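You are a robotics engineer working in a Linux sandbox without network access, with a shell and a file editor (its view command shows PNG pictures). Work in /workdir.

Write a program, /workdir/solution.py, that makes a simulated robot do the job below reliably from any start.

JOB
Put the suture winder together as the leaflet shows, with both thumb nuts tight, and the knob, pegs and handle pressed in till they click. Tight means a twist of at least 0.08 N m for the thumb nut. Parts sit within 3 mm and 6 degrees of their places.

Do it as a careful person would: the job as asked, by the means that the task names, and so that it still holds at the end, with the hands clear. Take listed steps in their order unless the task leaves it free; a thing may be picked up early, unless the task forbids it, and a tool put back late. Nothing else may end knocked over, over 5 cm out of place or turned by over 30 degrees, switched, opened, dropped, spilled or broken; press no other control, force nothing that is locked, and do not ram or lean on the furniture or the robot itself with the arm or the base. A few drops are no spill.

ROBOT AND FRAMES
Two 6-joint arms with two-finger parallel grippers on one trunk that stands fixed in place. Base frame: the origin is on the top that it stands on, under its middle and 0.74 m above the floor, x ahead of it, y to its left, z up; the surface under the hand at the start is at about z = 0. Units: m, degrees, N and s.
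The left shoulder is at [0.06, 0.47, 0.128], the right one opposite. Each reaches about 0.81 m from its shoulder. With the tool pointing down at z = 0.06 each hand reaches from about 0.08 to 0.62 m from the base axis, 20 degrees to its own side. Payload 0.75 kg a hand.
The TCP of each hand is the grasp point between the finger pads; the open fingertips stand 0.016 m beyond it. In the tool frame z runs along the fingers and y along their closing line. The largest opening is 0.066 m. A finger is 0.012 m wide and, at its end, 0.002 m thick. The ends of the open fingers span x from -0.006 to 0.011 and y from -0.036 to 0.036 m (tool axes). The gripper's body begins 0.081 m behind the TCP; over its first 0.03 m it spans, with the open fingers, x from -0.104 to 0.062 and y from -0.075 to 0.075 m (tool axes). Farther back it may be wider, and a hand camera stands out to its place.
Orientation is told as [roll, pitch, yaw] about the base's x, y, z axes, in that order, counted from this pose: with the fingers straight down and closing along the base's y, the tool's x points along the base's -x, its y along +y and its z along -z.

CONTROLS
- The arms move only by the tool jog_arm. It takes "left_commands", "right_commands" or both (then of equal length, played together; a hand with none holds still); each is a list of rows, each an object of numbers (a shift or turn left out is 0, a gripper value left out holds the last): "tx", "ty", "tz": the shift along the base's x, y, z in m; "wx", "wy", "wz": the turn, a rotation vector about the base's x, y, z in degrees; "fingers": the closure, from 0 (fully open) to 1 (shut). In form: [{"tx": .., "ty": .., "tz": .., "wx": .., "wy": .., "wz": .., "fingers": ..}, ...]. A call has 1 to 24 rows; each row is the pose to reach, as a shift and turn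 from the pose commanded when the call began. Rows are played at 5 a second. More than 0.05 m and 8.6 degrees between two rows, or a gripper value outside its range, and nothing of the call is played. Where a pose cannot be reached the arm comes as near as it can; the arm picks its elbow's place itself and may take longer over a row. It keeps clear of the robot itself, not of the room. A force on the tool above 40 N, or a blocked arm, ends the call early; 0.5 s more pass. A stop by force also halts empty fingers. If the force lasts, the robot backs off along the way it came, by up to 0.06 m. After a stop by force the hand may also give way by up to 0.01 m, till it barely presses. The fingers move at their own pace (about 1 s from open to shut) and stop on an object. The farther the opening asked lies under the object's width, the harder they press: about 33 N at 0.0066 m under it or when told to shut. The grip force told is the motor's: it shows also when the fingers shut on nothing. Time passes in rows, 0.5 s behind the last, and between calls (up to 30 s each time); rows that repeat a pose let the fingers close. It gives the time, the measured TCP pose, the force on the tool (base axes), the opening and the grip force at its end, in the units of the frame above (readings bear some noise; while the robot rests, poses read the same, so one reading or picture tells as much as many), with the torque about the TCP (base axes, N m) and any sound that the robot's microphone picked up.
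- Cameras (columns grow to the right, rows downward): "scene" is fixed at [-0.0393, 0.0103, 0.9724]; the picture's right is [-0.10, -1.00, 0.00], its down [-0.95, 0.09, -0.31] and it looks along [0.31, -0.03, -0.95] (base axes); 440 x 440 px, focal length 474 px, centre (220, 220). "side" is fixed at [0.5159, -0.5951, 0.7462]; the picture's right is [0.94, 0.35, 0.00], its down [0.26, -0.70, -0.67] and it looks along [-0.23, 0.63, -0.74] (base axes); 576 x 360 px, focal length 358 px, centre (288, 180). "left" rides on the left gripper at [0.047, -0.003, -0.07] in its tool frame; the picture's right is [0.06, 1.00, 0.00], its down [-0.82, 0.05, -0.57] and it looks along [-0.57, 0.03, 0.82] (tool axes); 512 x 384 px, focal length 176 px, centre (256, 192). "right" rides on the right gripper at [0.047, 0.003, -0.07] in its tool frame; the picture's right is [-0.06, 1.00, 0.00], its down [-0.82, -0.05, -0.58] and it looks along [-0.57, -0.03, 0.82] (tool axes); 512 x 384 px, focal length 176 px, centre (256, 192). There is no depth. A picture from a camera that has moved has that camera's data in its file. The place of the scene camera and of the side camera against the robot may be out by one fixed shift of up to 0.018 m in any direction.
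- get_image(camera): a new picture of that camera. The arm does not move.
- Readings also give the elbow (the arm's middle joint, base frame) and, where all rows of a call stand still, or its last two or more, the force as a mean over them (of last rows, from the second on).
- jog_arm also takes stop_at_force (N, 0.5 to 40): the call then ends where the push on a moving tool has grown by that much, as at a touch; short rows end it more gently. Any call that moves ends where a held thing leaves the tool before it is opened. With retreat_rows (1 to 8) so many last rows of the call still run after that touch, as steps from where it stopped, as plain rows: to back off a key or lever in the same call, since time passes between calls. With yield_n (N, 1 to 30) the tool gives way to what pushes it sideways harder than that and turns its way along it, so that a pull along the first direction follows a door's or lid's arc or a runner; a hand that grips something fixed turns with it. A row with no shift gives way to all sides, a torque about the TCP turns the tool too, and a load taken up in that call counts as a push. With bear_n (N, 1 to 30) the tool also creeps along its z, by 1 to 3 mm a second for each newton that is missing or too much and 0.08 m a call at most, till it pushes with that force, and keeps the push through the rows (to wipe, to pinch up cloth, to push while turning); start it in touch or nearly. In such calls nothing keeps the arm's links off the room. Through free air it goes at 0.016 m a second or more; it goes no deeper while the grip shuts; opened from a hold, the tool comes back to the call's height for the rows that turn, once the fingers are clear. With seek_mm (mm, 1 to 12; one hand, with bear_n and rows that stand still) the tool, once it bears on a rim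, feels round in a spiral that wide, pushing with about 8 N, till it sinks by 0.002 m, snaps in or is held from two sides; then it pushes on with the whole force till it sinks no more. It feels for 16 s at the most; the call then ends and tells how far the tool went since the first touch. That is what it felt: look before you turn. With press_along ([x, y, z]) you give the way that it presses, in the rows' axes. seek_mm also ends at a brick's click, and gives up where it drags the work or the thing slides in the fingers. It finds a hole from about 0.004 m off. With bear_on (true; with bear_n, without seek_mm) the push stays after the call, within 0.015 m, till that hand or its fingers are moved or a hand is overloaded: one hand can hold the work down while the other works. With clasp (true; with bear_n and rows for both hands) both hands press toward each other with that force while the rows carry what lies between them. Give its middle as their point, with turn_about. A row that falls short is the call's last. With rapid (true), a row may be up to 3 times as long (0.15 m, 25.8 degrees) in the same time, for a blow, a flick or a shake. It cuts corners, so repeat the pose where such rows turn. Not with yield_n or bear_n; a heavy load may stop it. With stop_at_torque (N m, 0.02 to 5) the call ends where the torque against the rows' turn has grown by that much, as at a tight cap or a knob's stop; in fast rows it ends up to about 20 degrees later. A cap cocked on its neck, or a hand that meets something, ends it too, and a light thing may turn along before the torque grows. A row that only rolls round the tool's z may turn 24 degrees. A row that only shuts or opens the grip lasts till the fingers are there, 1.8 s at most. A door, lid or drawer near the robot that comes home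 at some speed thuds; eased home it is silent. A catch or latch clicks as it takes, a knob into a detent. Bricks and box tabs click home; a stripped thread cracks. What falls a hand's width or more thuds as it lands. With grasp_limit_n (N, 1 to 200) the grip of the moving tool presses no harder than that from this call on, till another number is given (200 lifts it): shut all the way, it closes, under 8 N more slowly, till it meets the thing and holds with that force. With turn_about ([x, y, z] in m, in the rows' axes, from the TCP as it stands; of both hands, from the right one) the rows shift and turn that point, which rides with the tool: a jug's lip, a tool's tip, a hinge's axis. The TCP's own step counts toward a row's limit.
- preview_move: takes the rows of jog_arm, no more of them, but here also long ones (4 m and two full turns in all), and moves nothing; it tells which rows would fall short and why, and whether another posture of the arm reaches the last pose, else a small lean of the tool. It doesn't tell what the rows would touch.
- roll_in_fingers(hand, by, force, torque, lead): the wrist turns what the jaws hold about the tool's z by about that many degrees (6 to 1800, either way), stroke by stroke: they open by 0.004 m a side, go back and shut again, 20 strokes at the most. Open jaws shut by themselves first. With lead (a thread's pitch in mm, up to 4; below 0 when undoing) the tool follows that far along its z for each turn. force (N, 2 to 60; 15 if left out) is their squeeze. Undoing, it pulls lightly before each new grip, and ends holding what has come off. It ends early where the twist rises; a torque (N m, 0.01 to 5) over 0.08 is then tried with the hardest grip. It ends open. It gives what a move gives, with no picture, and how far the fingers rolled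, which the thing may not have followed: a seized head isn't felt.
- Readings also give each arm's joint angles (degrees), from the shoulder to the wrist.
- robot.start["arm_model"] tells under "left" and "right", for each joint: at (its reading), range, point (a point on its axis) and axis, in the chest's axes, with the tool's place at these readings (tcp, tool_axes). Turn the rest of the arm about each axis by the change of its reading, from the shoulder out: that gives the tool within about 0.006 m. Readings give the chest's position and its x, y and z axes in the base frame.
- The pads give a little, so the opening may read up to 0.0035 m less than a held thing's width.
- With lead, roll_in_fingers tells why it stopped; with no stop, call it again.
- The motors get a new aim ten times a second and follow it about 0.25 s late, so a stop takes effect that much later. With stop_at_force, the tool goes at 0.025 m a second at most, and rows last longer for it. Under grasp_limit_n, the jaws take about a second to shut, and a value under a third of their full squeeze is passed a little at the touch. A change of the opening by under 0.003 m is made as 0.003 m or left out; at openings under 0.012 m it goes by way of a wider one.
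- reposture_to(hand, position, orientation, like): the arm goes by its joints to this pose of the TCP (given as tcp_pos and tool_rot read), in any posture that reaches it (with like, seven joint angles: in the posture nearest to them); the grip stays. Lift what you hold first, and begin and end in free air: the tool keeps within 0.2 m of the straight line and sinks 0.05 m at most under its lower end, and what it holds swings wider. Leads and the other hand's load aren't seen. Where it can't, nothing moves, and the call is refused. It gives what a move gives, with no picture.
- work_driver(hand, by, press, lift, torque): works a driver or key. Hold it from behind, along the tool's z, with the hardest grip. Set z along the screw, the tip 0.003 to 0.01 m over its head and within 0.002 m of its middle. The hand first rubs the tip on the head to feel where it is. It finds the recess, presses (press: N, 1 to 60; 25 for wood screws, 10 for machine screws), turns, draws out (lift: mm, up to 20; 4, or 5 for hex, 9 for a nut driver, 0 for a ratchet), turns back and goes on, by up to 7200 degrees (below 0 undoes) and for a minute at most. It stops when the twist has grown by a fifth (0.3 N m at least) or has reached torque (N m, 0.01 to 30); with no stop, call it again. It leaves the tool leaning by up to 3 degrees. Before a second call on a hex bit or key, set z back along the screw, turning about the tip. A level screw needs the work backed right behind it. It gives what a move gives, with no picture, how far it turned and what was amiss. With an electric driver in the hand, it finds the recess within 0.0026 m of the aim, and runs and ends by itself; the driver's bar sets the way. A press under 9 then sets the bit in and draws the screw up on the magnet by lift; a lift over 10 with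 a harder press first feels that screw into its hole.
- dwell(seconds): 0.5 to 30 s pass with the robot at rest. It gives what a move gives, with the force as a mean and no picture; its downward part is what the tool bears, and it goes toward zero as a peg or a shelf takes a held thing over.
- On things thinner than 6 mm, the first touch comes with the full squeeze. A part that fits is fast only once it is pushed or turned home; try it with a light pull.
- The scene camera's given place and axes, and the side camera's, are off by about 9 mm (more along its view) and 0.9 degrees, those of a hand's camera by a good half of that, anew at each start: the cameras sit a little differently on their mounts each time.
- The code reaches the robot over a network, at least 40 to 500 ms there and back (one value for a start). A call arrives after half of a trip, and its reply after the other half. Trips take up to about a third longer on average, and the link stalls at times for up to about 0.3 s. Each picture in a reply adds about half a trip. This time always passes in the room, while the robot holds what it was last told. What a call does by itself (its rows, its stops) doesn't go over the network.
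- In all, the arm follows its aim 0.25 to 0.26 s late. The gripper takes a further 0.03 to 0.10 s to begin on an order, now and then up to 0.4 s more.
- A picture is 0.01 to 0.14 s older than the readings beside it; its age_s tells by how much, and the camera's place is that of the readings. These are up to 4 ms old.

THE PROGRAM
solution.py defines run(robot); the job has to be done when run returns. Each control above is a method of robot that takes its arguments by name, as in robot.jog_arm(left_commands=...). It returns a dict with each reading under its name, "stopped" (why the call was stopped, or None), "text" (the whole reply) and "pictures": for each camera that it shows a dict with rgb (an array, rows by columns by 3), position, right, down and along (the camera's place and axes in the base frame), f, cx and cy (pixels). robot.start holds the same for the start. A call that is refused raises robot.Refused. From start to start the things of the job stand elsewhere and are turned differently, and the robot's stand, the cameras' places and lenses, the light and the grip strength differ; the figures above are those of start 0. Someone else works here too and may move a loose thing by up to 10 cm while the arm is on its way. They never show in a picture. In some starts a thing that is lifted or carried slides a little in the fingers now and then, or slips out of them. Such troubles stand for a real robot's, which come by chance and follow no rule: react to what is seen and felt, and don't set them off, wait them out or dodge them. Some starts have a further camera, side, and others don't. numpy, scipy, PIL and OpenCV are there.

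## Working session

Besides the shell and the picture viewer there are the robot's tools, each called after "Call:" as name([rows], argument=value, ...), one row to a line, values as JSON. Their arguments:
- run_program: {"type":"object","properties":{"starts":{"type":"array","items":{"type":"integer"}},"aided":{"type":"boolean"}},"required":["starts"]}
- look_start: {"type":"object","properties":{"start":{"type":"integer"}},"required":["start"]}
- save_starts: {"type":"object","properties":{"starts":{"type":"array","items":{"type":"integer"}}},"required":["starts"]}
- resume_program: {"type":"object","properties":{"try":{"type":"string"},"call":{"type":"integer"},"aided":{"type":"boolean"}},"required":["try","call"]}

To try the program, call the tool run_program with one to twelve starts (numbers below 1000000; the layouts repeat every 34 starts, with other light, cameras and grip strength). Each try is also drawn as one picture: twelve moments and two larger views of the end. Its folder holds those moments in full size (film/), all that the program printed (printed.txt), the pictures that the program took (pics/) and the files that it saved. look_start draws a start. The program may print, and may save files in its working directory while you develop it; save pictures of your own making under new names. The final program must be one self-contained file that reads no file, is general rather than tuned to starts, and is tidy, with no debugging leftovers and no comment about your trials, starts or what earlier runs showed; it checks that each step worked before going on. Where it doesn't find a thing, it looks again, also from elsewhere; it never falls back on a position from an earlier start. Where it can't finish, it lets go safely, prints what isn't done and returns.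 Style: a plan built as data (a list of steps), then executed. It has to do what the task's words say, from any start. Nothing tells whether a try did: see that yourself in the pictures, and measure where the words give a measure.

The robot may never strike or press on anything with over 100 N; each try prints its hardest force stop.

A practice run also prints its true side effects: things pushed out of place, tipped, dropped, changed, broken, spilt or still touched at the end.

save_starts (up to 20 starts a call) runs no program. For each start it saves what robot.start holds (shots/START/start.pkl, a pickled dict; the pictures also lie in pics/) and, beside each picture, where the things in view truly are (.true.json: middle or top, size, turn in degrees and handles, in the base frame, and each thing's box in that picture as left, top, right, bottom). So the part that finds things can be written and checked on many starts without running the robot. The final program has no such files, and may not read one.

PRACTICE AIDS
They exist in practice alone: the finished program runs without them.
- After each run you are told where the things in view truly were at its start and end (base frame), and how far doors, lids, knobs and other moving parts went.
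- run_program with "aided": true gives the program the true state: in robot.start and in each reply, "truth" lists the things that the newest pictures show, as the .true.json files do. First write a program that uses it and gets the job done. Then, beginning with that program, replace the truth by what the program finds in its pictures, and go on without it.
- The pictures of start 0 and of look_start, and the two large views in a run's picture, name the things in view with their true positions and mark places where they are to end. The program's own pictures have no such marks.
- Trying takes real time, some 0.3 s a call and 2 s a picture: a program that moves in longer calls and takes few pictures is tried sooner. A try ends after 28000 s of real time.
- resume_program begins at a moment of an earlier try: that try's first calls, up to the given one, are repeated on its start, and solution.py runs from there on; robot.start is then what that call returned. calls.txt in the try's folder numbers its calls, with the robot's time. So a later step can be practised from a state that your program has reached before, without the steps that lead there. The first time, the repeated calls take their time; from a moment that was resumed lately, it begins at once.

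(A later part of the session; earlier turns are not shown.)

```bash
cd /workdir; cat src/a_geom.py src/d_parts.py src/e_kin.py
```

```text
"""Assembles the suture winder with two soft arms, guided by the hand cameras."""
import functools
import itertools
from dataclasses import dataclass

import cv2
import numpy as np
from scipy.sparse.csgraph import dijkstra
from scipy.spatial import ConvexHull, cKDTree
from scipy.spatial.distance import cdist
from scipy.spatial.transform import Rotation

MM = 1e-3
DEG = np.pi / 180
EX, EY, EZ = np.eye(3)


# ---------------------------------------------------------------- rigid motions

def turn(vector):
    """Rotation matrix of a rotation vector (radians)."""
    return cv2.Rodrigues(np.asarray(vector, float).reshape(3, 1))[0]


def turn_vector(rotation):
    return Rotation.from_matrix(rotation).as_rotvec()


def about(axis, angle):
    """Rotation matrices about a coordinate axis (0, 1 or 2), for one angle or an array of them."""
    out = np.zeros(np.shape(angle) + (3, 3))
    i, j = (axis + 1) % 3, (axis + 2) % 3
    out[..., axis, axis] = 1
    out[..., i, i] = out[..., j, j] = np.cos(angle)
    out[..., j, i] = np.sin(angle)
    out[..., i, j] = -np.sin(angle)
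    return out


def rx(angle):
    return about(0, angle)


def ry(angle):
    return about(1, angle)


def rz(angle):
    return about(2, angle)


def pose(position=(0, 0, 0), rotation=np.eye(3)):
    out = np.zeros(np.broadcast_shapes(np.shape(position)[:-1], np.shape(rotation)[:-2]) + (4, 4))
    out[..., :3, :3], out[..., :3, 3], out[..., 3, 3] = rotation, position, 1
    return out


def at_mm(x, y, z, rotation=np.eye(3)):
    return pose(np.array([x, y, z]) * MM, rotation)


def inverse(frame):
    return pose(-frame[:3, :3].T @ frame[:3, 3], frame[:3, :3].T)


def carry(frame, points):
    if frame.ndim > 2:
        return points @ frame[..., :3, :3].swapaxes(-1, -2) + frame[..., None, :3, 3]
    return np.asarray(points) @ frame[:3, :3].T + frame[:3, 3]


def nudged(frame, six):
    """The frame shifted by six[:3] and turned about its own origin by six[3:]."""
    return pose(frame[:3, 3] + six[:3], turn(six[3:]) @ frame[:3, :3])


def difference(frame, reference):
    """The shift and turn that nudge reference into frame."""
    return np.r_[frame[:3, 3] - reference[:3, 3], turn_vector(frame[:3, :3] @ reference[:3, :3].T)]


def shifted(frame, shift):
    return pose(frame[..., :3, 3] + shift, frame[..., :3, :3])


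def norm(vector):
    return float(np.linalg.norm(vector))


def norm_of(vectors):
    return np.linalg.norm(vectors, axis=-1)


def unit(vector):
    return np.asarray(vector, float) / max(norm(vector), 1e-12)


def wrap(angle):
    return (angle + np.pi) % (2 * np.pi) - np.pi


def heading(vector):
    return float(np.arctan2(vector[1], vector[0]))


def angle_between(a, b):
    return float(np.arctan2(norm(np.cross(a, b)), np.dot(a, b)))


def align(a, b):
    """The least rotation that takes direction a to direction b."""
    axis = np.cross(a, b)
    if norm(axis) < 1e-9:
        axis = np.cross(a, EX if abs(a[0]) < 0.9 * norm(a) else EY)
    return turn(unit(axis) * angle_between(a, b))




def crossing(vector):
    """The matrix that takes the cross product with a vector."""
    return np.cross(np.eye(3), vector)


def both(rotation):
    """Turns the shift and the turn of a nudge alike."""
    return np.kron(np.eye(2), rotation)


def spread_of(shift, tilt):
    """Covariance of a nudge from its spreads in mm and degrees, each one number or one for each axis."""
    return np.diag(np.r_[np.broadcast_to(shift, 3) * MM, np.broadcast_to(tilt, 3) * DEG] ** 2)


# ---------------------------------------------------------------- what the things look like (mm)

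PLATE_TOP = 14.2
STUDS = ((30.3, -35.1), (92.85, 11.75))
POST = (-88.0, -58.3)
CHEEKS = (-88.0, 25.0, 67.0)
CHEEK_FACE = 18.6
BLOCK_HOLES = (-45.0, 0.0, 45.0)
PEG_CIRCLE, HANDLE_CIRCLE = 29.0, 26.0


def base_solids():
    x, y, z = CHEEKS
    solids = box("blue", (-145, 145), (-82.5, 82.5), (0, PLATE_TOP), 3)
    solids += box("white", (-35.1, 55.5), (49.9, 66.2), (PLATE_TOP, PLATE_TOP + 0.2))
    for stud in STUDS:
        solids += lathe("brass", [(9, PLATE_TOP), (9, 18)], (*stud, 0))
        solids += lathe("steel", [(3.95, 18), (3.95, 45.6), (3, 45.6), (3, 56.7), (2, 57.7)], (*stud, 0))
    solids += lathe("navy", [(7, PLATE_TOP), (7, 52)], (*POST, 0)) + disc("white", 7, (*POST, 52))
    solids += lathe("steel", [(2.9, 52), (2.9, 77), (1.9, 78)], (*POST, 0))
    for side in (-1, 1):
        faces = (x + side * 12.45, x + side * CHEEK_FACE)
        solids += hull("navy", [(face, y + end * half, height) for face in faces for end in (-1, 1)
                                for half, height in ((20, PLATE_TOP), (20, 70), (11, 80))])
        solids += disc("navy hole", 4.4, (faces[0], y, z), -side * EX)
        solids += disc("navy hole", 4.4, (faces[1], y, z), side * EX)
        solids += box("black", (x - 12.45, x + 12.45), sorted((y + side * 25.5, y + side * 32.8)), (PLATE_TOP, 23.2))
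    return solids


def rest_solids():
    solids = box("wood", (-85, 85), (-85, 85), (0, 9.8), 1.5) + box("wood", (-3, 1), (-62.5, -37.5), (9.8, 18))
    for side in (-1, 1):
        solids += box("wood", sorted((side * 12.8, side * 20.2)), (0, 80), (9.8, 33.8))
        for xs, y, top in (((-61, -43), -50, 17.2), ((40, 57), -49.5, 15)):
            solids += box("wood", xs, sorted((y + side * 10.8, y + side * 14.9)), (9.8, top))
    return solids


def block_solids():
    corners = [(sx * x, sy * y, z) for x, y in ((67.5, 17), (66.6, 19.1), (64.5, 20))
               for sx in (-1, 1) for sy in (-1, 1) for z in (0, 18)]
    return hull("wood", corners) + [solid for x in BLOCK_HOLES for solid in disc("wood hole", 4.3, (x, 0, 18))]


def leaflet_solids():
    """A tent card with three dark pictures; the rest of its print is masked."""
    def patch(paint, corners, proud):
        return hull(paint, [(x, 0.578 * z - 97 - proud + y, z) for x, z in corners for y in (0, 1)])

    def oblong(xs, zs):
        return list(itertools.product(xs, zs))

    return (patch("paper", oblong((-210, 210), (2, 265)), 0)
            + hull("mask", [(x, y, z) for x in (-205, 205) for y, z in ((-85, 0), (96, 0), (58, 258))])
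            + patch("mask", oblong((-202, 202), (80, 261)), 0.3) + patch("mask", oblong((-135, -60), (28, 80)), 0.9)
            + patch("blue", [(-195, 187), (-180, 206), (-103, 193), (-112, 171)], 0.6)
            + patch("blue", [(-163, 37), (-138, 60), (-37, 43), (-54, 19)], 0.6)
            + patch("blue", oblong((41, 162), (15, 73)), 0.6) + patch("mask", oblong((95, 158), (17, 64)), 0.9))


def reel_solids():
    solids = lathe("yellow", [(38.6, 3), (38.6, 18)])
    for side in (-1, 1):
        middle, axis = np.array([0, 0, 10.5]), side * EZ
        solids += lathe("black", [(43.6, 7.5), (44.4, 8.3), (44.4, 9.65), (43.6, 10.45)], middle, axis)
        solids += disc("print", 38.4, middle + 10.45 * axis, axis) + disc("mask", 13, middle + 10.48 * axis, axis)
    return solids


def bored(paint, radius, height):
    return disc(paint, radius, (0, 0, height)) + disc(paint, radius, (0, 0, 0), -EZ)


def wheel_solids(paint, rim, holes, hole_radius):
    """A disc with the given profile of its rim, a hub, and holes."""
    solids = lathe(paint, rim + [(12.8, 13), (12.8, 27), (12, 28)]) + bored(paint + " hole", 4.1, 28)
    return solids + [solid for x in holes for solid in disc(paint + " hole", hole_radius, (x, 0, 13))]


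# A part's z is its axis: it goes into its place with the end at z = 0 first.
SHAPES = {name: Shape(solids) for name, solids in {
    "table": box("table", (-800, 1000), (-900, 900), (-10, 0)),
    "base": base_solids(),
    "rest": rest_solids(),
    "block": block_solids(),
    "leaflet": leaflet_solids(),
    "reel": reel_solids(),
    "axle": (lathe("steel", [(1.5, 0), (3.9, 3), (3.9, 53)])
             + lathe("black", [(11.3, 53), (12, 53.7), (12, 68.3), (11.3, 69)])),
    "knob": lathe("red", [(11.3, 0), (12, 0.7), (12, 15.7), (9.7, 18)]) + disc("red hole", 4.2, (0, 0, 0), -EZ),
    "roller": (lathe("white", [(11.5, 0), (12, 0.5), (12, 6.5), (10, 10), (12, 13.5), (12, 19.5), (11.5, 20)])
               + bored("white hole", 3.25, 20)),
    "winding wheel": wheel_solids("white", [(40, 0), (41, 1), (41, 12), (40, 13)], (-PEG_CIRCLE, PEG_CIRCLE), 3.75),
    "crank wheel": (wheel_solids("red", [(35, 0), (35.9, 1), (35.9, 2.5), (35, 2.5), (35, 10.5), (35.9, 10.5),
                                         (35.9, 12), (35, 13)], (HANDLE_CIRCLE,), 3.25)
                    + lathe("black", [(35.6, 2.5), (35.6, 10.5)])),
    "nut": lathe("brass", [(10.2, 0), (11, 0.8), (11, 11.2), (10.2, 12)]) + bored("any", 3.1, 12),
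    "peg": lathe("steel", [(2.9, 0), (3.5, 0.6), (3.5, 61.4), (2.9, 62)]),
    "handle": (lathe("steel", [(2.4, 0), (3, 0.6), (3, 11.5)])
               + lathe("black", [(5.8, 11.5), (7.6, 16), (7.6, 42.3), (5.9, 44)])),
}.items()}


# ---------------------------------------------------------------- the gripper (tool axes)

FULL_OPENING = 0.066
FINGERTIP = np.array([3.0, 0, 16.0]) * MM


def finger_solids(side, opening=0.0):
    """One finger: its sharp end, and a mask for the rest."""
    tip = [(x, y, 16) for x in (-1.9, 8) for y in (0.16, 1.95)]
    waist = [(x, y, -25.9) for x in (-16.9, 16.4) for y in (4.25, 20.3)]
    root = [(x, y, -24) for x in (-17.5, 17) for y in (3, 21)]
    root += [(x, y, z) for x, z in ((-32, -60), (28.5, -42), (30.5, -72)) for y in (6, 26)]
    return [solid for paint, points in (("finger", tip + waist), ("mask", root))
            for solid in hull(paint, np.add(points, (0, opening / 2 / MM, 0)) * (1, side, 1))]


@functools.lru_cache(64)
def fingers_at(opening):
    return Shape(finger_solids(1, opening) + finger_solids(-1, opening))


# ---------------------------------------------------------------- the arms' links and joints

SIDES = {"left": 1, "right": -1}
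SHOULDERS = {hand: np.array([0.06, 0.47 * side, 0.1282]) for hand, side in SIDES.items()}
UPPER_ARM, FOREARM, WRIST = np.array([0.06, 0, 0.3]), 0.3, 0.2
JOINT_AXES = (2, 1, 1, 2, 1, 2)
LOWEST = np.radians([-170, -60, 24, -150, 14, -168])
HIGHEST = np.radians([170, 68, 160, 150, 121, 168])
TOOL_DOWN = np.diag([-1.0, 1.0, -1.0])


def chain(hand, joints):
    """Points on the six joint axes, the axes, and the tool's pose; joints may be a stack of postures."""
    joints = np.asarray(joints)
    point, rotation = np.broadcast_to(SHOULDERS[hand], joints.shape[:-1] + (3,)), np.eye(3)
    points, axes = [], []
    for k, (axis, link) in enumerate(zip(JOINT_AXES, (0 * EZ, UPPER_ARM, 0 * EZ, FOREARM * EZ, 0 * EZ, WRIST * EZ))):
        rotation = rotation @ about(axis, joints[..., k])
        points.append(point)
        axes.append(rotation[..., axis])
        point = point + rotation @ link
    return np.stack(points, -2), np.stack(axes, -2), pose(point, rotation)


def forward(hand, joints):
    return chain(hand, joints)[2]


def jacobian(hand, joints, point=None):
    """Velocity of a point that rides with the tool, and the tool's turn, for each joint's turn."""
    points, axes, tool = chain(hand, joints)
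    return np.vstack([np.cross(axes, (tool[:3, 3] if point is None else point) - points).T, axes.T])


def backward(hand, tool):
    """The elbow-up posture for a tool pose, or for a stack of them; NaN beyond the arm's reach."""
    wrist = tool[..., :3, 3] - WRIST * tool[..., :3, 2] - SHOULDERS[hand]
    upper, bend = norm(UPPER_ARM), np.arctan2(UPPER_ARM[0], UPPER_ARM[2])
    span = np.linalg.norm(wrist, axis=-1)
    waist = np.arctan2(wrist[..., 1], wrist[..., 0])
    with np.errstate(invalid="ignore"):
        shoulder = (np.arccos(wrist[..., 2] / span) - bend
                    - np.arccos((upper ** 2 + span ** 2 - FOREARM ** 2) / (2 * upper * span)))
        elbow = np.pi + bend - np.arccos((upper ** 2 + FOREARM ** 2 - span ** 2) / (2 * upper * FOREARM))
    left = (rz(waist) @ ry(shoulder + elbow)).swapaxes(-1, -2) @ tool[..., :3, :3]
    return np.stack([waist, shoulder, elbow, np.arctan2(left[..., 1, 2], left[..., 0, 2]),
                     np.arccos(left[..., 2, 2].clip(-1, 1)), np.arctan2(left[..., 2, 1], -left[..., 2, 0])], -1)


def leeway(joints):
    """How far (radians) a posture is from the nearest joint limit; negative if it can't be taken."""
    return np.nan_to_num(np.minimum(joints - LOWEST, HIGHEST - joints).min(-1), nan=-1)


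def filled(radius, xs, ys, zs):
    """Balls (x, y, z, radius in m) that fill a box given in mm."""
    spans = [np.linspace(low + 0.7 * radius, high - 0.7 * radius, max(1, round((high - low) / radius)))
             for low, high in (xs, ys, zs)]
    return np.array([(*middle, radius) for middle in itertools.product(*spans)]) * MM


def finger_balls():
    tip = Shape(finger_solids(1)[:1]).skin(3.5 * MM)[0]
    tip = tip[(tip[:, 2] > 0) | (np.arange(len(tip)) % 3 == 0)]
    return np.vstack([np.c_[tip, (FINGERTIP[2] - tip[:, 2]) / 20], filled(12, (-26, 26), (5, 25), (-81, -28))])


FINGER_BALLS = finger_balls()
BODY_BALLS = np.vstack([filled(20, (-26, 26), (-78, 78), (-118, -77)), filled(20, (-108, -30), (-28, 28), (-135, -77)),
                        filled(16, (30, 66), (-18, 18), (-95, -55)), filled(32, (-40, 40), (-36, 36), (-215, -111))])


def hand_balls(opening):
    finger = FINGER_BALLS + [0, opening / 2, 0, 0]
    return np.vstack([finger, finger * [1, -1, 1, 1], BODY_BALLS])


UPPER_ARM_BALLS = np.array([(0, 0, z, 36) for z in range(90, 270, 30)] + [(0, y, 292, 22) for y in (-36, 0, 36)]
                           + [(60, 0, 300, 58)]) * MM


def arm_balls(hand, joints, in_hand):
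    """Middles and radii of balls that cover the arm and the given balls (tool axes) in its hand."""
    points, _, tool = chain(hand, joints)
    upper = pose(points[..., 1, :], rz(joints[..., 0]) @ ry(joints[..., 1]))
    elbow, wrist = points[..., 2:3, :], points[..., 4:5, :]
    forearm = elbow + np.linspace(0, 1, 9)[1:, None] * (wrist - elbow)
    middles = np.concatenate([carry(tool, in_hand[:, :3]), carry(upper, UPPER_ARM_BALLS[:, :3]), forearm], -2)
    return middles, np.r_[in_hand[:, 3], UPPER_ARM_BALLS[:, 3], np.full(8, 0.045)]


class Obstacles:
    """Surface points of things and, as balls, the fixtures and the other arm."""

    FIXTURES = np.array([(0, 0, z, 0.06 if z < 0.1 else 0.045) for z in np.arange(0.02, 0.8, 0.03)])
    FEET = np.array([(x + dx, y, z, radius) for x, y, _ in SHOULDERS.values()
                     for dx, z, radius in ((0, -0.16, 0.2), (0, 0.06, 0.075), (0, 0.12, 0.075), (-0.14, 0, 0.08))])
    WALLS = np.array([(-0.36, -0.568), (0.715, 0.568)])

    def __init__(self, points, other_arm=np.zeros((0, 4))):
        sparse = points[np.unique((points / 0.008).round() @ [1e6, 1e3, 1], return_index=True)[1]]
        self.fine, self.coarse = (cKDTree(p, balanced_tree=False, compact_nodes=False) for p in (points, sparse))
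        self.balls = np.vstack([self.FIXTURES, other_arm])

    def gaps(self, middles, radii, far=0.02):
        """The least gap, up to `far`, between each set of balls and anything else."""
        big = radii > 0.011
        walls = np.minimum(middles[..., :2] - self.WALLS[0], self.WALLS[1] - middles[..., :2]).min(-1)
        near = np.minimum(middles[..., 2], radii + 4 * (walls - radii))
        for tree, own in ((self.fine, ~big), (self.coarse, big & (radii < 0.025)), (self.coarse, radii >= 0.025)):
            if own.any():
                found = tree.query(middles[..., own, :], distance_upper_bound=radii[own].max() + far)[0]
                near[..., own] = np.minimum(near[..., own], found)
        gaps = np.minimum((near - radii).min(-1), far)
        some = big | (np.arange(len(radii)) % 16 == 0)
        for balls, own in ((self.balls, some), (self.FEET, some & (radii < 0.035))):
            apart = cdist(middles[..., own, :].reshape(-1, 3), balls[:, :3]) - balls[:, 3]
            gaps = np.minimum(gaps, (apart.min(1).reshape(*np.shape(gaps), -1) - radii[own]).min(-1))
        return gaps
```

```bash
cd /workdir; cat src/f_belief.py src/g_arm.py
```

```text
# ---------------------------------------------------------------- where everything is believed to be

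class Belief:
    """A Kalman filter over the arms' joint errors, the cameras' mounts and the things' poses."""

    def __init__(self):
        self.unknowns, self.covariance = [], np.zeros((0, 0))

    def add(self, unknown, covariance):
        unknown.slot = slice(len(self.covariance), len(self.covariance) + 6)
        self.unknowns.append(unknown)
        self.covariance = np.pad(self.covariance, (0, 6))
        self.reset(unknown, covariance)

    def reset(self, unknown, covariance, kept=0.0):
        """Scales down what is known of one unknown and adds new doubt."""
        self.covariance[unknown.slot] *= kept
        self.covariance[:, unknown.slot] *= kept
        self.covariance[unknown.slot, unknown.slot] += covariance

    def sensitivity(self, node, viewer):
        """Change of a node's pose in the viewer's axes with every unknown."""
        origin = node.frame()[:3, 3]
        return both(viewer.frame()[:3, :3].T) @ (node.motion(origin) - viewer.motion(origin))

    def doubt(self, node, viewer):
        slopes = self.sensitivity(node, viewer)
        return slopes @ self.covariance @ slopes.T

    def update(self, node, viewer, found, noise=spread_of(0.1, 0.05)):
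        slopes = self.sensitivity(node, viewer)
        shared = self.covariance @ slopes.T
        gain = shared @ np.linalg.inv(np.eye(6) + found.information @ (slopes @ shared + noise))
        self.covariance -= gain @ found.information @ shared.T
        self.covariance = (self.covariance + self.covariance.T) / 2
        step = gain @ found.pull
        for unknown in self.unknowns:
            unknown.correct(step[unknown.slot])


class JointErrors:
    def __init__(self, belief, covariance):
        self.angles = np.zeros(6)
        belief.add(self, covariance)

    def correct(self, step):
        self.angles += step


class Node:
    """A pose relative to a parent: another node, an arm's tool, or None for the robot's base frame."""

    def __init__(self, belief, parent, local, covariance):
        self.belief, self.parent, self.local = belief, parent, local
        belief.add(self, covariance)

    def parent_frame(self):
        return self.parent.frame() if self.parent else np.eye(4)

    def frame(self):
        return self.parent_frame() @ self.local

    def correct(self, step):
        self.local = nudged(self.local, step)

    def motion(self, point):
        """Shift of a point that rides with this node, and the node's turn, for each unknown."""
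        out = self.parent.motion(point) if self.parent else np.zeros((6, len(self.belief.covariance)))
        out[:, self.slot] += self.own_motion(point, self.parent_frame())
        return out

    def own_motion(self, point, parent_frame):
        lever = np.eye(6)
        lever[:3, 3:] = -crossing(point - (parent_frame @ self.local)[:3, 3])
        return lever @ both(parent_frame[:3, :3])


class Thing(Node):
    def __init__(self, belief, name, kind):
        super().__init__(belief, None, np.eye(4), np.zeros((6, 6)))
        self.name, self.kind, self.looks = name, kind, 0
        self.known = self.ends_known = False

    @property
    def shape(self):
        return SHAPES[self.kind]

    def middle(self):
        return carry(self.frame(), self.shape.middle)

    def put(self, parent, frame, covariance):
        """Takes the thing to be at frame and to go with parent; the doubt is in the parent's axes."""
        self.parent, self.known = parent, True
        self.local = inverse(self.parent_frame()) @ frame
        self.belief.reset(self, np.zeros((6, 6)))
        self.loosen(covariance)

    def loosen(self, covariance):
        """Adds doubt about the thing's middle and about its turn round that."""
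        lever = np.eye(6)
        lever[:3, 3:] = crossing(self.local[:3, :3] @ self.shape.middle)
        self.belief.reset(self, lever @ covariance @ lever.T, kept=1.0)

    def points(self):
        return carry(self.frame(), self.shape.skin(0.008 if self.kind == "leaflet" else 0.003)[0])


# ---------------------------------------------------------------- moving an arm

ROW_KEYS = ("tx", "ty", "tz", "wx", "wy", "wz")
JOINT_ERRORS = np.diag(np.radians([1.0, 0.8, 0.8, 2.0, 2.0, 2.0]) ** 2)
JOINT_PLAY = np.diag(np.radians([0.05, 0.05, 0.07, 0.1, 0.1, 0.07]) ** 2)
MOUNT_ERRORS = spread_of((5, 4, 6), 0.35)
STIFFNESS = np.array([140.0, 550.0, 450.0, 50.0, 90.0, 12.0])


class Trouble(Exception):
    """A step didn't work out; the text says how."""


class Stopped(Trouble):
    """A move ended early."""


class Slipped(Trouble):
    """A hand lost what it held."""


def call(robot, control, **arguments):
    try:
        return getattr(robot, control)(**arguments)
    except robot.Refused as refusal:
        raise Stopped(f"the robot refused {control} ({refusal})") from refusal


def read_pose(reply, hand):
    rotation = Rotation.from_euler("xyz", reply[hand + "_tool_rot"], degrees=True).as_matrix()
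    return pose(reply[hand + "_tcp_pos"], rotation @ TOOL_DOWN)


def usual_lags(hand, joints):
    """How far each joint's aim must lead it to turn it backward and forward, against friction and weight."""
    points, _, tool = chain(hand, joints)
    reach = np.hypot(*(0.4 * points[2] + 0.35 * points[4] + 0.25 * tool[:3, 3] - SHOULDERS[hand])[:2])
    return np.radians([[-0.2, -0.9 - 5.2 * reach, -0.85, -0.2, -0.2, -0.25], [0.2, -0.3, 0.0, 0.2, 0.1, 0.25]])


class Arm:
    """One arm: what it reads, what it was told, and where its tool truly is."""

    def __init__(self, robot, hand, belief):
        self.robot, self.hand, self.belief = robot, hand, belief
        self.errors, self.play = JointErrors(belief, JOINT_ERRORS), JointErrors(belief, JOINT_PLAY)
        self.joints = self.aim = backward(hand, read_pose(robot.start, hand))
        self.opening = robot.start[hand + "_opening"]
        self.told_mount = inverse(read_pose(robot.start, hand)) @ Picture(robot.start["pictures"][hand]).told
        self.camera = Node(belief, self, self.told_mount, MOUNT_ERRORS)
        self.fingers = Node(belief, self, np.eye(4), np.zeros((6, 6)))
        self.extra_lags = np.zeros((2, 6))
        self.gains = np.ones(3)
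        self.partner, self.held, self.held_width, self.clicks = None, None, 0.0, 0
        self.reply, self.force = robot.start, np.zeros(3)

    def forget(self):
        self.belief.reset(self.errors, JOINT_ERRORS)
        self.belief.reset(self.camera, MOUNT_ERRORS)

    def posture(self):
        """The true joint angles."""
        return self.joints + self.errors.angles + self.play.angles

    def frame(self):
        return forward(self.hand, self.posture())

    def motion(self, point):
        out = np.zeros((6, len(self.belief.covariance)))
        out[:, self.errors.slot] = out[:, self.play.slot] = jacobian(self.hand, self.posture(), point)
        return out

    def balls(self, opening=None):
        """Balls, in tool axes, that cover the hand and what it holds."""
        balls = hand_balls(self.opening if opening is None else opening)
        if self.held:
            points = carry(self.held.local, self.held.shape.skin(0.008)[0])
            balls = np.vstack([balls, np.c_[points, np.full(len(points), 0.002)]])
        return balls

    def moved_to(self, joints):
        kept = np.exp(-abs(joints - self.joints).sum() / (25 * DEG) - 0.05)
        self.play.angles *= kept
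        self.belief.reset(self.play, (1 - kept ** 2) * JOINT_PLAY, kept)
        self.joints = joints

    def read(self, reply, aim):
        """Takes in a call's reply and what the call commanded."""
        self.moved_to(backward(self.hand, read_pose(reply, self.hand)))
        self.reply, self.opening, self.aim = reply, reply[self.hand + "_opening"], aim
        self.force = np.array(reply[self.hand + "_force"])
        self.clicks += any(word in str(reply.get("heard", "")) for word in ("snap", "click"))

    def check_hold(self, reply):
        if self.held and (self.opening < 0.4 * self.held_width or "left the tool" in str(reply["stopped"])):
            raise Slipped(f"the {self.release().name} slipped out of the {self.hand} hand")

    def release(self):
        thing, self.held = self.held, None
        thing.put(None, thing.frame(), spread_of(1.5, 2))
        return thing

    def lags(self):
        return usual_lags(self.hand, self.joints) + self.extra_lags

    def still(self):
        """The aim at which the arm neither sinks nor rises."""
        return self.joints + self.lags().mean(0)

    def take_aim(self, aim):
        """Sets the command outright, by the joints."""
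        tool = forward(self.hand, aim)
        angles = Rotation.from_matrix(tool[:3, :3] @ TOOL_DOWN).as_euler("xyz", degrees=True)
        self.read(call(self.robot, "reposture_to", hand=self.hand, position=tool[:3, 3].tolist(),
                       orientation=angles.tolist(), like=list(self.reply[self.hand + "_joint angles"])), aim)

    def settle(self, reply):
        """Stops and the robot's own routines shift the command by an unknown amount: sets one that holds still."""
        self.read(reply, self.aim)
        self.take_aim(self.still())

    def act(self, tool, **options):
        """Calls one of the robot's own routines."""
        reply = call(self.robot, tool, **options)
        for arm in (self, self.partner)[:1 + ("passed its limit" in str(reply["stopped"]))]:
            arm.settle(reply)
        self.check_hold(reply)
        return reply

    def rows(self, aims, opening=None):
        start = forward(self.hand, self.aim)
        rows = [dict(zip(ROW_KEYS, (difference(tool, start) / np.repeat([1, DEG], 3)).tolist()))
                for tool in forward(self.hand, aims)]
        if opening is not None:
            for row in rows:
                row["fingers"] = float(np.clip(1 - opening / FULL_OPENING, 0, 1))
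        return rows

    def paced(self, aims, pace):
        """Aims along the way through the given ones, with no more than `pace` metres of travel for each row."""
        way = np.vstack([self.aim, aims])
        fine = np.vstack([np.linspace(a, b, 12, endpoint=False) for a, b in zip(way, way[1:])] + [way[-1]])
        tools = forward(self.hand, fine)
        turns = Rotation.from_matrix(tools[1:, :3, :3] @ tools[:-1, :3, :3].swapaxes(1, 2)).magnitude()
        shifts = np.linalg.norm(np.diff(tools[:, :3, 3], axis=0), axis=1)
        swings = abs(np.diff(fine, axis=0) / [1, 1, 1, 1.3, 1.3, 1.3]).max(1)
        run = np.r_[0, np.cumsum(np.max([shifts / pace, turns / (7 * DEG), swings / (6 * DEG)], 0) + 1e-9)]
        marks = np.linspace(0, run[-1], int(np.ceil(run[-1])) + 1)[1:]
        return np.stack([np.interp(marks, run, column) for column in fine.T], -1)

    def jog(self, aims, opening=None, rows=18, **options):
        """Plays one row for each aim, up to `rows` in a call; gives the reason if it is stopped."""
        for batch in np.array_split(aims, int(np.ceil(len(aims) / rows))):
            if stopped := jog_together({self: batch}, opening, **options):
                return stopped
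        return None

    def aims_for(self, postures):
        """Aims that lead the joints through true postures, allowing for their lag."""
        joints = np.asarray(postures) - self.errors.angles - self.play.angles
        lag, aims = self.aim - self.joints, []
        for before, after in zip(np.vstack([self.joints, joints]), joints):
            low, high = usual_lags(self.hand, after) + self.extra_lags
            share = (abs(after - before) / (0.08 * DEG)).clip(0, 1) ** 2
            lag = lag + share * (np.where(after > before, high, low) - lag)
            aims.append(after + lag)
        return np.array(aims)

    def follow(self, postures, pace=0.04, opening=None, learn=True):
        """Moves through true postures in free air."""
        start = self.posture()
        way = np.vstack([start, postures])
        way = np.vstack([np.linspace(a, b, 2 + int(abs(b - a).max() / (3 * DEG)))[1:] for a, b in zip(way, way[1:])])
        aims = self.paced(self.aims_for(way), pace)
        if stopped := self.jog(np.vstack([aims, aims[-1]]), opening):
            raise Stopped(f"the {self.hand} arm {stopped}")
        last_step = way[-1] - (way[-2] if len(way) > 1 else start)
        if learn:
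            miss = (way[-1] - self.posture()).clip(-0.6 * DEG, 0.6 * DEG) * (abs(last_step) > 0.08 * DEG)
            self.extra_lags[(last_step > 0).astype(int), range(6)] += miss * [0.2, 0.6, 0.25, 0.1, 0.15, 0.1]
            self.extra_lags = self.extra_lags.clip(-1.5 * DEG, 1.5 * DEG)

    def line(self, goal, step=0.01):
        """True postures along the straight way from the tool's pose to goal."""
        start = self.frame()
        way = difference(goal, start)
        shares = np.linspace(0, 1, 2 + int(max(norm(way[:3]) / step, norm(way[3:]) / (3 * DEG))))[1:]
        postures = backward(self.hand, np.array([nudged(start, share * way) for share in shares]))
        if leeway(postures).min() < -8 * DEG or abs(np.diff(postures, axis=0, prepend=[self.posture()])).max() > 1:
            raise Trouble(f"the {self.hand} arm can't go straight there")
        return postures

    def slide(self, goal, pace=0.02, within=np.inf, **options):
        """Goes straight to a pose, and again if it ends further off than `within`."""
        for _ in range(3):
            self.follow(self.line(goal), pace, **options)
            if norm(difference(goal, self.frame())[:3]) < within:
                return

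    def roll(self, angle, step=20 * DEG, **options):
        """Turns the last joint alone; gives the reason if it is stopped."""
        shares = np.linspace(0, 1, 1 + int(np.ceil(abs(angle) / step + 1e-6)))[1:]
        aims = self.aim + np.outer(shares * angle, np.eye(6)[5])
        return self.jog(aims, rows=int(min(170 * DEG / step, 16)), **options)

    def set_fingers(self, opening, **options):
        self.jog(np.tile(self.still(), (2, 1)), opening, **options)

    def give(self, force, point):
        """How far the aims must lead the joints for the hand to push with a force at a point."""
        return jacobian(self.hand, self.posture(), point)[:3].T @ force / STIFFNESS

    def leaning(self, tool, way):
        """The aim for a true pose at which each joint is about to give in to a move along `way`."""
        here, ahead = backward(self.hand, shifted(tool, np.outer((0, 0.002), way)))
        low, high = self.lags()
        share = ((ahead - here) / (0.16 * DEG) + 0.5).clip(0, 1)
        return here - self.errors.angles - self.play.angles + low + share * (high - low)

    def eased(self):
        """The aim with the push taken off."""
        return self.joints + (self.aim - self.joints).clip(*self.lags())


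def jog_together(aims, opening=None, **options):
    """Plays rows for one arm or both, as many for each; gives the reason if it is stopped."""
    first = next(iter(aims))
    commands = {arm.hand + "_commands": arm.rows(way, opening) for arm, way in aims.items()}
    reply = call(first.robot, "jog_arm", **commands, **options)
    if reply["stopped"]:
        for arm in (first, first.partner):
            arm.settle(reply)
    for arm, way in aims.items():
        if not reply["stopped"]:
            arm.read(reply, way[-1])
        arm.check_hold(reply)
    return reply["stopped"]
```

```bash
cd /workdir; cat src/h_world.py src/h3_eyes.py
```

```text
# ---------------------------------------------------------------- looking

THINGS = {"base": "base", "leaflet": "leaflet", "rest": "rest", "block": "block", "reel": "reel", "axle": "axle",
          "knob": "knob", "roller": "roller", "winding wheel": "winding wheel", "crank wheel": "crank wheel",
          "first nut": "nut", "second nut": "nut", "handle": "handle", "first peg": "peg", "second peg": "peg"}
PARKED = {hand: backward(hand, at_mm(300, 440 * side, 330, TOOL_DOWN)) for hand, side in SIDES.items()}
FIXTURES = Shape(lathe("mask", [(58, 0), (58, 25), (40, 70), (26, 90), (26, 900)])
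                 + [solid for x, y, _ in SHOULDERS.values() for solid in
                    lathe("mask", [(105, 0), (105, 40), (80, 80), (70, 190)], (x / MM, y / MM, 0))
                    + box("mask", (x / MM - 200, x / MM), (y / MM - 70, y / MM + 70), (0, 80))])
SWEEP = np.array([1, 1, 1, 0.5, 0.5, 0.3])
LANDMARKS = ("base", "rest", "block")
ON_TABLE = spread_of((3, 3, 0.15), (0.05, 0.05, 3))


@dataclass(eq=False)
class Shot:
    """A hand camera's picture with the arm's state when it was taken."""
    arm: Arm
    picture: Picture
    joints: np.ndarray
    opening: float
    robot_parts: list

    def fresh(self):
        return self.joints is self.arm.joints

    def posture(self):
        return self.joints + self.arm.errors.angles + self.fresh() * self.arm.play.angles

    def frame(self):
        return forward(self.arm.hand, self.posture()) @ self.arm.camera.local

    def motion(self, point):
        arm, out = self.arm, np.zeros((6, len(self.arm.belief.covariance)))
        out[:, arm.errors.slot] = jacobian(arm.hand, self.posture(), point)
        out[:, arm.play.slot] = self.fresh() * out[:, arm.errors.slot]
        out[:, arm.camera.slot] = arm.camera.own_motion(point, forward(arm.hand, self.posture()))
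        return out

    def noise(self, thing):
        """What a fit may be off by; a thing's distance is only as good as the model's size."""
        noise = spread_of(0.1, 0.05) if self.fresh() else spread_of(0.7, 0.12)
        ray = carry(inverse(self.frame()), thing.middle()) * 0.2 * MM / thing.shape.radius
        return noise + np.pad(np.outer(ray, ray), (0, 3))


def shortest_way(lengths, passable):
    """The stops on the shortest way from stop 0 to stop 1; a link is only checked when a way needs it."""
    passable = functools.cache(passable)
    for _ in range(300):
        before, way = dijkstra(lengths, indices=0, return_predecessors=True)[1], [1]
        while way[-1] > 0:
            way.append(int(before[way[-1]]))
        if way[-1] < 0:
            break
        blocked = next((link for link in zip(way, way[1:]) if not passable(*sorted(link))), None)
        if blocked is None:
            return way[-2::-1]
        lengths[blocked] = lengths[blocked[::-1]] = 0
    return []


class World:
    def __init__(self, robot):
        self.robot, self.belief = robot, Belief()
        self.arms = {hand: Arm(robot, hand, self.belief) for hand in SIDES}
        self.things = {name: Thing(self.belief, name, kind) for name, kind in THINGS.items()}
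        for arm, partner in itertools.permutations(self.arms.values()):
            arm.partner = partner

    def known(self):
        return [thing for thing in self.things.values() if thing.known]

    def bodies(self, shot, without=()):
        """Everything that is expected in a picture, in the camera's frame."""
        things = [(thing.shape, thing.frame()) for thing in self.known() if thing not in without]
        view = inverse(shot.frame())
        return ([(SHAPES["table"], view), (fingers_at(shot.opening), inverse(shot.arm.camera.local))]
                + [(shape, view @ frame) for shape, frame in shot.robot_parts + things])

    def robot_parts(self, arm):
        """What an arm's camera may see of the robot, apart from its own fingers."""
        other = arm.partner
        balls = [np.c_[arm_balls(other.hand, other.posture(), BODY_BALLS[::3] + [0, 0, 0, 0.008])],
                 np.c_[arm_balls(arm.hand, arm.posture(), np.zeros((0, 4)))][:-3]]
        return [(Balls(np.vstack(balls)), np.eye(4)), (FIXTURES, np.eye(4)), (fingers_at(other.opening), other.frame())]

    def shoot(self, arm):
        picture = Picture(self.robot.get_image(camera=arm.hand)["pictures"][arm.hand])
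        arm.moved_to(backward(arm.hand, picture.told @ inverse(arm.told_mount)))
        shot = Shot(arm, picture, arm.joints, arm.opening, self.robot_parts(arm))
        pixels = np.mgrid[8:picture.size[0]:12, 8:picture.size[1]:12].reshape(2, -1).T
        depth, paint = cast(self.bodies(shot), picture.rays(pixels))
        colours = picture.smooth[pixels[:, 1], pixels[:, 0]][(paint == PAINT["table"]) & (depth < 0.6)]
        colours = colours[(abs(hue(colours) - PAINT_MEAN[PAINT["table"]]) < [0.8, 0.17, 0.17]).all(1)]
        if len(colours) > 60:
            arm.gains = TABLE_COLOUR / np.median(colours[colours[:, 1] >= np.median(colours[:, 1])], axis=0)
        picture.balance(arm.gains)
        return shot

    def outline_fit(self, shot, thing, guess=None):
        """Fits a thing's outline to the picture, near where it is believed to be or near a guess."""
        view = inverse(shot.frame())
        start, doubt = view @ thing.frame(), self.belief.doubt(thing, shot) + shot.noise(thing)
        if guess is not None:
            start, doubt = view @ guess, spread_of((4, 4, 10), 3)
        found = fit(shot.picture, thing.shape, start, doubt, self.bodies(shot, [thing]))
        found.pull += found.information @ difference(start, view @ thing.frame())
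        return found

    def believe(self, shot, thing, found, least_share=0.5):
        if found.share >= least_share:
            self.belief.update(thing, shot, found, shot.noise(thing))
        return found.share >= least_share

    def measure(self, shot, thing):
        """Believes what a picture shows of a thing if its outline lies well on the edges."""
        return self.believe(shot, thing, self.outline_fit(shot, thing))

    def track(self, shot, thing, doubt, far_doubt=None):
        """Measures a thing that may have shifted by about `doubt` or, if that fits much better, by far more."""
        thing.loosen(doubt)
        found = self.outline_fit(shot, thing)
        self.shares = round(found.share, 2)  # dev
        if found.points > 12 and found.share < 0.8:
            covariance = self.belief.covariance.copy()
            thing.loosen(15 * doubt if far_doubt is None else far_doubt)
            far = self.outline_fit(shot, thing)
            self.shares = (round(found.share, 2), round(far.share, 2))  # dev
            if far.share > max(found.share + 0.15, 0.55 if far_doubt is None else 0.7):
                log("   shifted", thing.name, self.shares, difference(far.frame, found.frame) / U6)
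                return self.believe(shot, thing, far)
            self.belief.covariance = covariance
        return self.believe(shot, thing, found)

    def turn_round(self, shot, thing):
        """Believes a lying part to be the other way round if its outline fits clearly better so; tells if it is."""
        frame = thing.frame()
        pivot = pose(carry(frame, np.array(LOOKS[thing.kind].anchor) * MM))
        turned = pivot @ pose(rotation=rz(np.pi)) @ inverse(pivot) @ frame
        shares = [self.outline_fit(shot, thing, guess).share for guess in (frame, turned)]
        log("   ends", np.array(shares))
        if abs(frame[2, 2]) < 0.5 and shares[1] > max(shares[0] + 0.12, 0.7):
            thing.put(None, turned, ON_TABLE)
            thing.ends_known = True
            return True
        return False

    def measure_fingers(self, shot):
        arm = shot.arm
        found = fit(shot.picture, fingers_at(shot.opening), inverse(arm.camera.local),
                    self.belief.doubt(arm.fingers, arm.camera), [])
        if found.share < 0.8:
            return False
        self.belief.update(arm.fingers, arm.camera, found)
        return True

    # ------------------------------------------------------------ getting about

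    def obstacles(self, arm, without=(), other_at=None):
        """What an arm must keep clear of; as long as the leaflet isn't found, that is all under its height."""
        points = [thing.points() for thing in self.known() if thing not in without and thing is not arm.held]
        if not self.things["leaflet"].known:
            roof = np.mgrid[-0.5:0.8:0.02, -0.7:0.7:0.02, 0.275:0.28].reshape(3, -1).T
            points.append(roof[norm_of(roof - SHOULDERS[arm.hand]) > 0.33])
        other = arm.partner
        middles, radii = arm_balls(other.hand, other.posture() if other_at is None else other_at, other.balls())
        small = radii < 0.011
        return Obstacles(np.vstack(points + [middles[small]]), np.c_[middles, radii + 0.012][~small])

    def route(self, arm, goal, obstacles, opening, room):
        """Postures that take the arm to goal with room to spare: the shortest way over a map of possible stops."""
        start, balls = arm.posture(), arm.balls(opening)

        def gaps(postures):
            return obstacles.gaps(*arm_balls(arm.hand, postures, balls), far=0.03)

        ends, end_tools = gaps(np.array([start, goal])), forward(arm.hand, np.array([start, goal]))

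        def spare(postures):
            """Near the ends of the way there need be no more room than at the ends."""
            apart = cdist(forward(arm.hand, postures)[:, :3, 3], end_tools[:, :3, 3])
            return gaps(postures) - np.minimum(room, (np.minimum(0.6 * ends, ends - 0.001) + 0.15 * apart).min(1))

        def free(a, b):
            way = np.linspace(a, b, 2 + int(abs((b - a) * SWEEP).max() / (1.5 * DEG)))
            return all(spare(way[::stride]).min() >= 0 for stride in (6, 1))

        if free(start, goal):
            return [goal]
        chance, stops = np.random.default_rng(0), []
        for tool, posture in zip(end_tools, (start, goal)):
            ways = np.vstack([EZ, -tool[:3, 2], 0.6 * (rz(np.arange(6) * 60 * DEG) @ [1, 0, 1])])
            stops += list(backward(arm.hand, shifted(tool, np.vstack([0.05 * ways, 0.12 * ways[:2]]))))
            stops += list(posture + np.outer((8, 18, 32, 50), [0, -1, 0.15, 0, 0.3, 0]) * DEG)
        stops += [np.r_[waist, np.radians([-10, 78, 0, 100, roll])] for waist in np.linspace(start[0], goal[0], 5)
                  for roll in (-90, 0, 90)]
        for count in (0, 60, 300):
            stops += list(start + chance.random((count, 1)) * (goal - start) + chance.normal(size=(count, 6)) * 0.35)
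            places = np.array([stop for stop in stops if leeway(stop) > 0] + [start])
            places = np.vstack([start, goal, places[spare(places) >= 0]])
            if way := shortest_way(cdist(places * SWEEP, places * SWEEP) + 0.05, lambda a, b: free(*places[[a, b]])):
                return places[way]
        return None

    def travel(self, arm, goal, opening=None):
        """Takes the arm to a posture by a free way."""
        for attempt in range(3):
            widest, obstacles = max(arm.opening, opening or 0), self.obstacles(arm)
            ways = (self.route(arm, goal, obstacles, widest, room) for room in (0.022, 0.012))
            way = next((way for way in ways if way is not None), None)
            if way is None:
                raise Trouble(f"there is no free way for the {arm.hand} arm")
            try:
                return arm.follow(way, (0.03 if arm.held else 0.045) / (1 + attempt), opening)
            except Stopped:
                if attempt == 2:
                    raise

    def park(self, arm):
        if abs(PARKED[arm.hand] - arm.posture()).max() > 5 * DEG:
            self.travel(arm, PARKED[arm.hand])

    def bring(self, arm, goal, opening=None):
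        """Takes an arm to a posture with the other one out of its way."""
        self.park(arm.partner)
        self.travel(arm, goal, opening)

    def viewpoint(self, arm, point, distance, facing=None, lean=0.0):
        """A free posture from which the hand's camera sees a point, looking along `facing` if it can."""
        turns = rz(np.radians(np.arange(0, 360, 20)))
        leans = np.radians([0, 15, 30, 45])
        rotations = (turns[:, None, None] @ ry(leans)[:, None] @ turns.swapaxes(1, 2)[:, None, None]
                     @ turns @ TOOL_DOWN)
        rotations, tilts = rotations.reshape(-1, 3, 3), np.tile(np.repeat(leans, len(turns)), len(turns))
        sight = arm.camera.local[:3, 3] + distance * unit([-0.2, 0, 1])
        postures = backward(arm.hand, pose(point - rotations @ sight, rotations))
        if facing is None:
            costs = 0.2 * abs(postures - arm.posture()).sum(1)
        else:
            costs = np.linalg.norm(rotations[:, :2, 0] + [np.cos(facing), np.sin(facing)], axis=1)
        costs = costs + 2 * abs(tilts - lean)
        usable = np.flatnonzero(leeway(postures) > 4 * DEG)
        obstacles = self.obstacles(arm, other_at=PARKED[arm.partner.hand])
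        order = usable[np.argsort(costs[usable])]
        for batch in np.array_split(order, len(order) // 12 + 1)[:20]:
            free = obstacles.gaps(*arm_balls(arm.hand, postures[batch], arm.balls(FULL_OPENING)), far=0.03) > 0.02 if len(batch) else []
            if np.any(free):
                return postures[batch[free][0]]
        return None


# ---------------------------------------------------------------- looking about

# Points on the left half of the table (x, y) and the way the camera faces there; the right arm mirrors them.
SWEEPS = (((0.52, 0.27, 0), (0.3, 0.27, 0), (0.08, 0.25, 0), (0.15, 0.02, -90), (0.42, 0.02, -90)),
          ((0.45, 0.42, 60), (0.3, 0.1, 180), (0.0, 0.2, -150), (-0.17, 0.3, -130), (-0.15, 0.1, -120)))
BASE_VIEWS = ((-90, 0), (0, 30), (170, 15), (60, 30))
SURVEY_RANGE, BASE_RANGE, CLOSE_RANGE = 0.42, 0.25, 0.16


class Eyes:
    def __init__(self, world):
        self.world, self.things, self.arms = world, world.things, list(world.arms.values())

    def view(self, arm, point, distance, facing=None, lean=15):
        """A list with the picture of a point from some distance; empty if the arm can't get there."""
        facing = None if facing is None else facing * SIDES[arm.hand] * DEG
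        posture = self.world.viewpoint(arm, point, distance, facing, lean * DEG)
        if posture is None:
            return []
        try:
            self.world.bring(arm, posture, None if arm.held else FULL_OPENING)
        except Trouble as trouble:
            print(f"Skipping a view: {trouble}.")
            return []
        return [self.world.shoot(arm)]

    def sweep(self, spots):
        return [shot for arm in self.arms for x, y, facing in spots
                for shot in self.view(arm, np.array([x, y * SIDES[arm.hand], 0]), SURVEY_RANGE, facing, 0)]

    def close_view(self, point, distance=CLOSE_RANGE, **options):
        for arm in sorted(self.arms, key=lambda arm: norm(point - SHOULDERS[arm.hand])):
            if shots := self.view(arm, point, distance, **options):
                return shots
        return []

    def search(self, shots, names):
        """Looks for things in some pictures; gives the names of those that aren't there."""
        finder = Finder(self.world, shots, [self.things[name] for name in names])
        return [name for name in names if not finder.find(self.things[name])]

    def look_round(self):
        """Finds the base, calibrates both arms on it, and finds everything else."""
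        world, base = self.world, self.things["base"]
        for arm in self.arms:
            tool = arm.frame()
            outward = (tool[:3, 3] - SHOULDERS[arm.hand]) * [1, 1, 0]
            high = SHOULDERS[arm.hand] + min(norm(outward), 0.38) * unit(outward) + 0.21 * EZ
            arm.take_aim(backward(arm.hand, pose(high, tool[:3, :3])))
        shots, sweeps = self.sweep(SWEEPS[0]), list(SWEEPS[1:])

        def insist(names):
            while (names := self.search(shots, names)) and sweeps:
                shots.extend(self.sweep(sweeps.pop()))
            return names

        if insist(["base"]):
            raise Trouble("the base is nowhere to be seen")
        Finder(world, shots, [base]).calibrate()
        insist(["leaflet"])
        shots += [shot for arm in self.arms for facing, lean in BASE_VIEWS
                  for shot in self.view(arm, base.middle(), BASE_RANGE, facing, lean)]
        if len(Finder(world, shots, [base]).calibrate()) < len(self.arms):
            raise Trouble("the hand cameras can't make out the base")
        for name in insist([name for name in THINGS if name != "base"]):
            print(f"The {name} hasn't been seen yet.")

    def glance(self, arm):
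        """Takes a picture and checks the calibration on the landmarks in it; gives those that are in place too."""
        shot = self.world.shoot(arm)
        landmarks = [self.things[name] for name in LANDMARKS if self.things[name].known]
        return shot, [thing for thing in landmarks if self.world.track(shot, thing, 0 * ON_TABLE, ON_TABLE)]

    def moved(self, shot):
        """Names of the large things that fill a good part of a picture and don't lie on its edges."""
        names = []
        for thing in (self.things[name] for name in (*LANDMARKS, "leaflet") if self.things[name].known):
            found = self.world.outline_fit(shot, thing)
            if found.points > 80 and found.share < 0.3:
                names.append(thing.name)
        return names

    def find_holes(self, wheel):
        """Looks from two sides how a wheel on its stud is turned."""
        shots = [shot for facing in (-90, 30) for shot in self.close_view(wheel.middle(), facing=facing, lean=0)]
        if any("base" in self.moved(shot) for shot in shots):
            self.locate(self.things["base"])
        elif shots:
            finder = Finder(self.world, shots, [wheel])
            frame = nearest_turn(wheel.kind, finder.keyed(wheel, wheel.frame(), finder.scans), wheel.frame())
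            log("   holes", difference(frame, wheel.frame())[5] / DEG)
            wheel.put(wheel.parent, frame, spread_of(0.3, (0.2, 0.2, 4)))
            finder.refine(wheel, finder.scans)

    def look_at(self, thing):
        """A close picture of where a thing is believed to be, from another side each time."""
        facing, thing.looks = 110 * thing.looks if thing.looks else None, thing.looks + 1
        shots = self.close_view(thing.middle().clip(None, [1, 1, 0.07]), max(CLOSE_RANGE, 1.5 * thing.shape.radius),
                                facing=facing)
        for shot in shots:
            if names := self.moved(shot):
                self.search(shots, names)
        return shots

    def locate(self, thing, places=()):
        """Makes sure where a thing is: looks closely where it was, then round that spot, then all over."""
        def round_spot(distance, lean):
            spot = thing.middle() * [1, 1, 0]
            return [shot for facing in (-90, 90) * thing.known
                    for shot in self.close_view(spot, distance, facing=facing, lean=lean)]

        wider = [functools.partial(round_spot, 0.25, 15), functools.partial(round_spot, 0.36, 0)]
        wider += [functools.partial(self.sweep, spots) for spots in SWEEPS]
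        hosts, shots = [self.things[NESTS[thing.kind][0]]] if thing.kind in NESTS else [], []
        for _ in range(4):
            if thing.known:
                aimed, close = thing.middle(), self.look_at(thing)
                shots += close
                if close and Finder(self.world, close, [thing]).find(thing, places):
                    if norm(thing.middle() - aimed) < 0.05:
                        return
                    continue
            while wider:
                shots += wider.pop(0)()
                self.search(shots, [host.name for host in hosts])
                if Finder(self.world, shots, [thing]).find(thing, places):
                    break
            else:
                break
        raise Trouble(f"the {thing.name} is nowhere to be seen")
```

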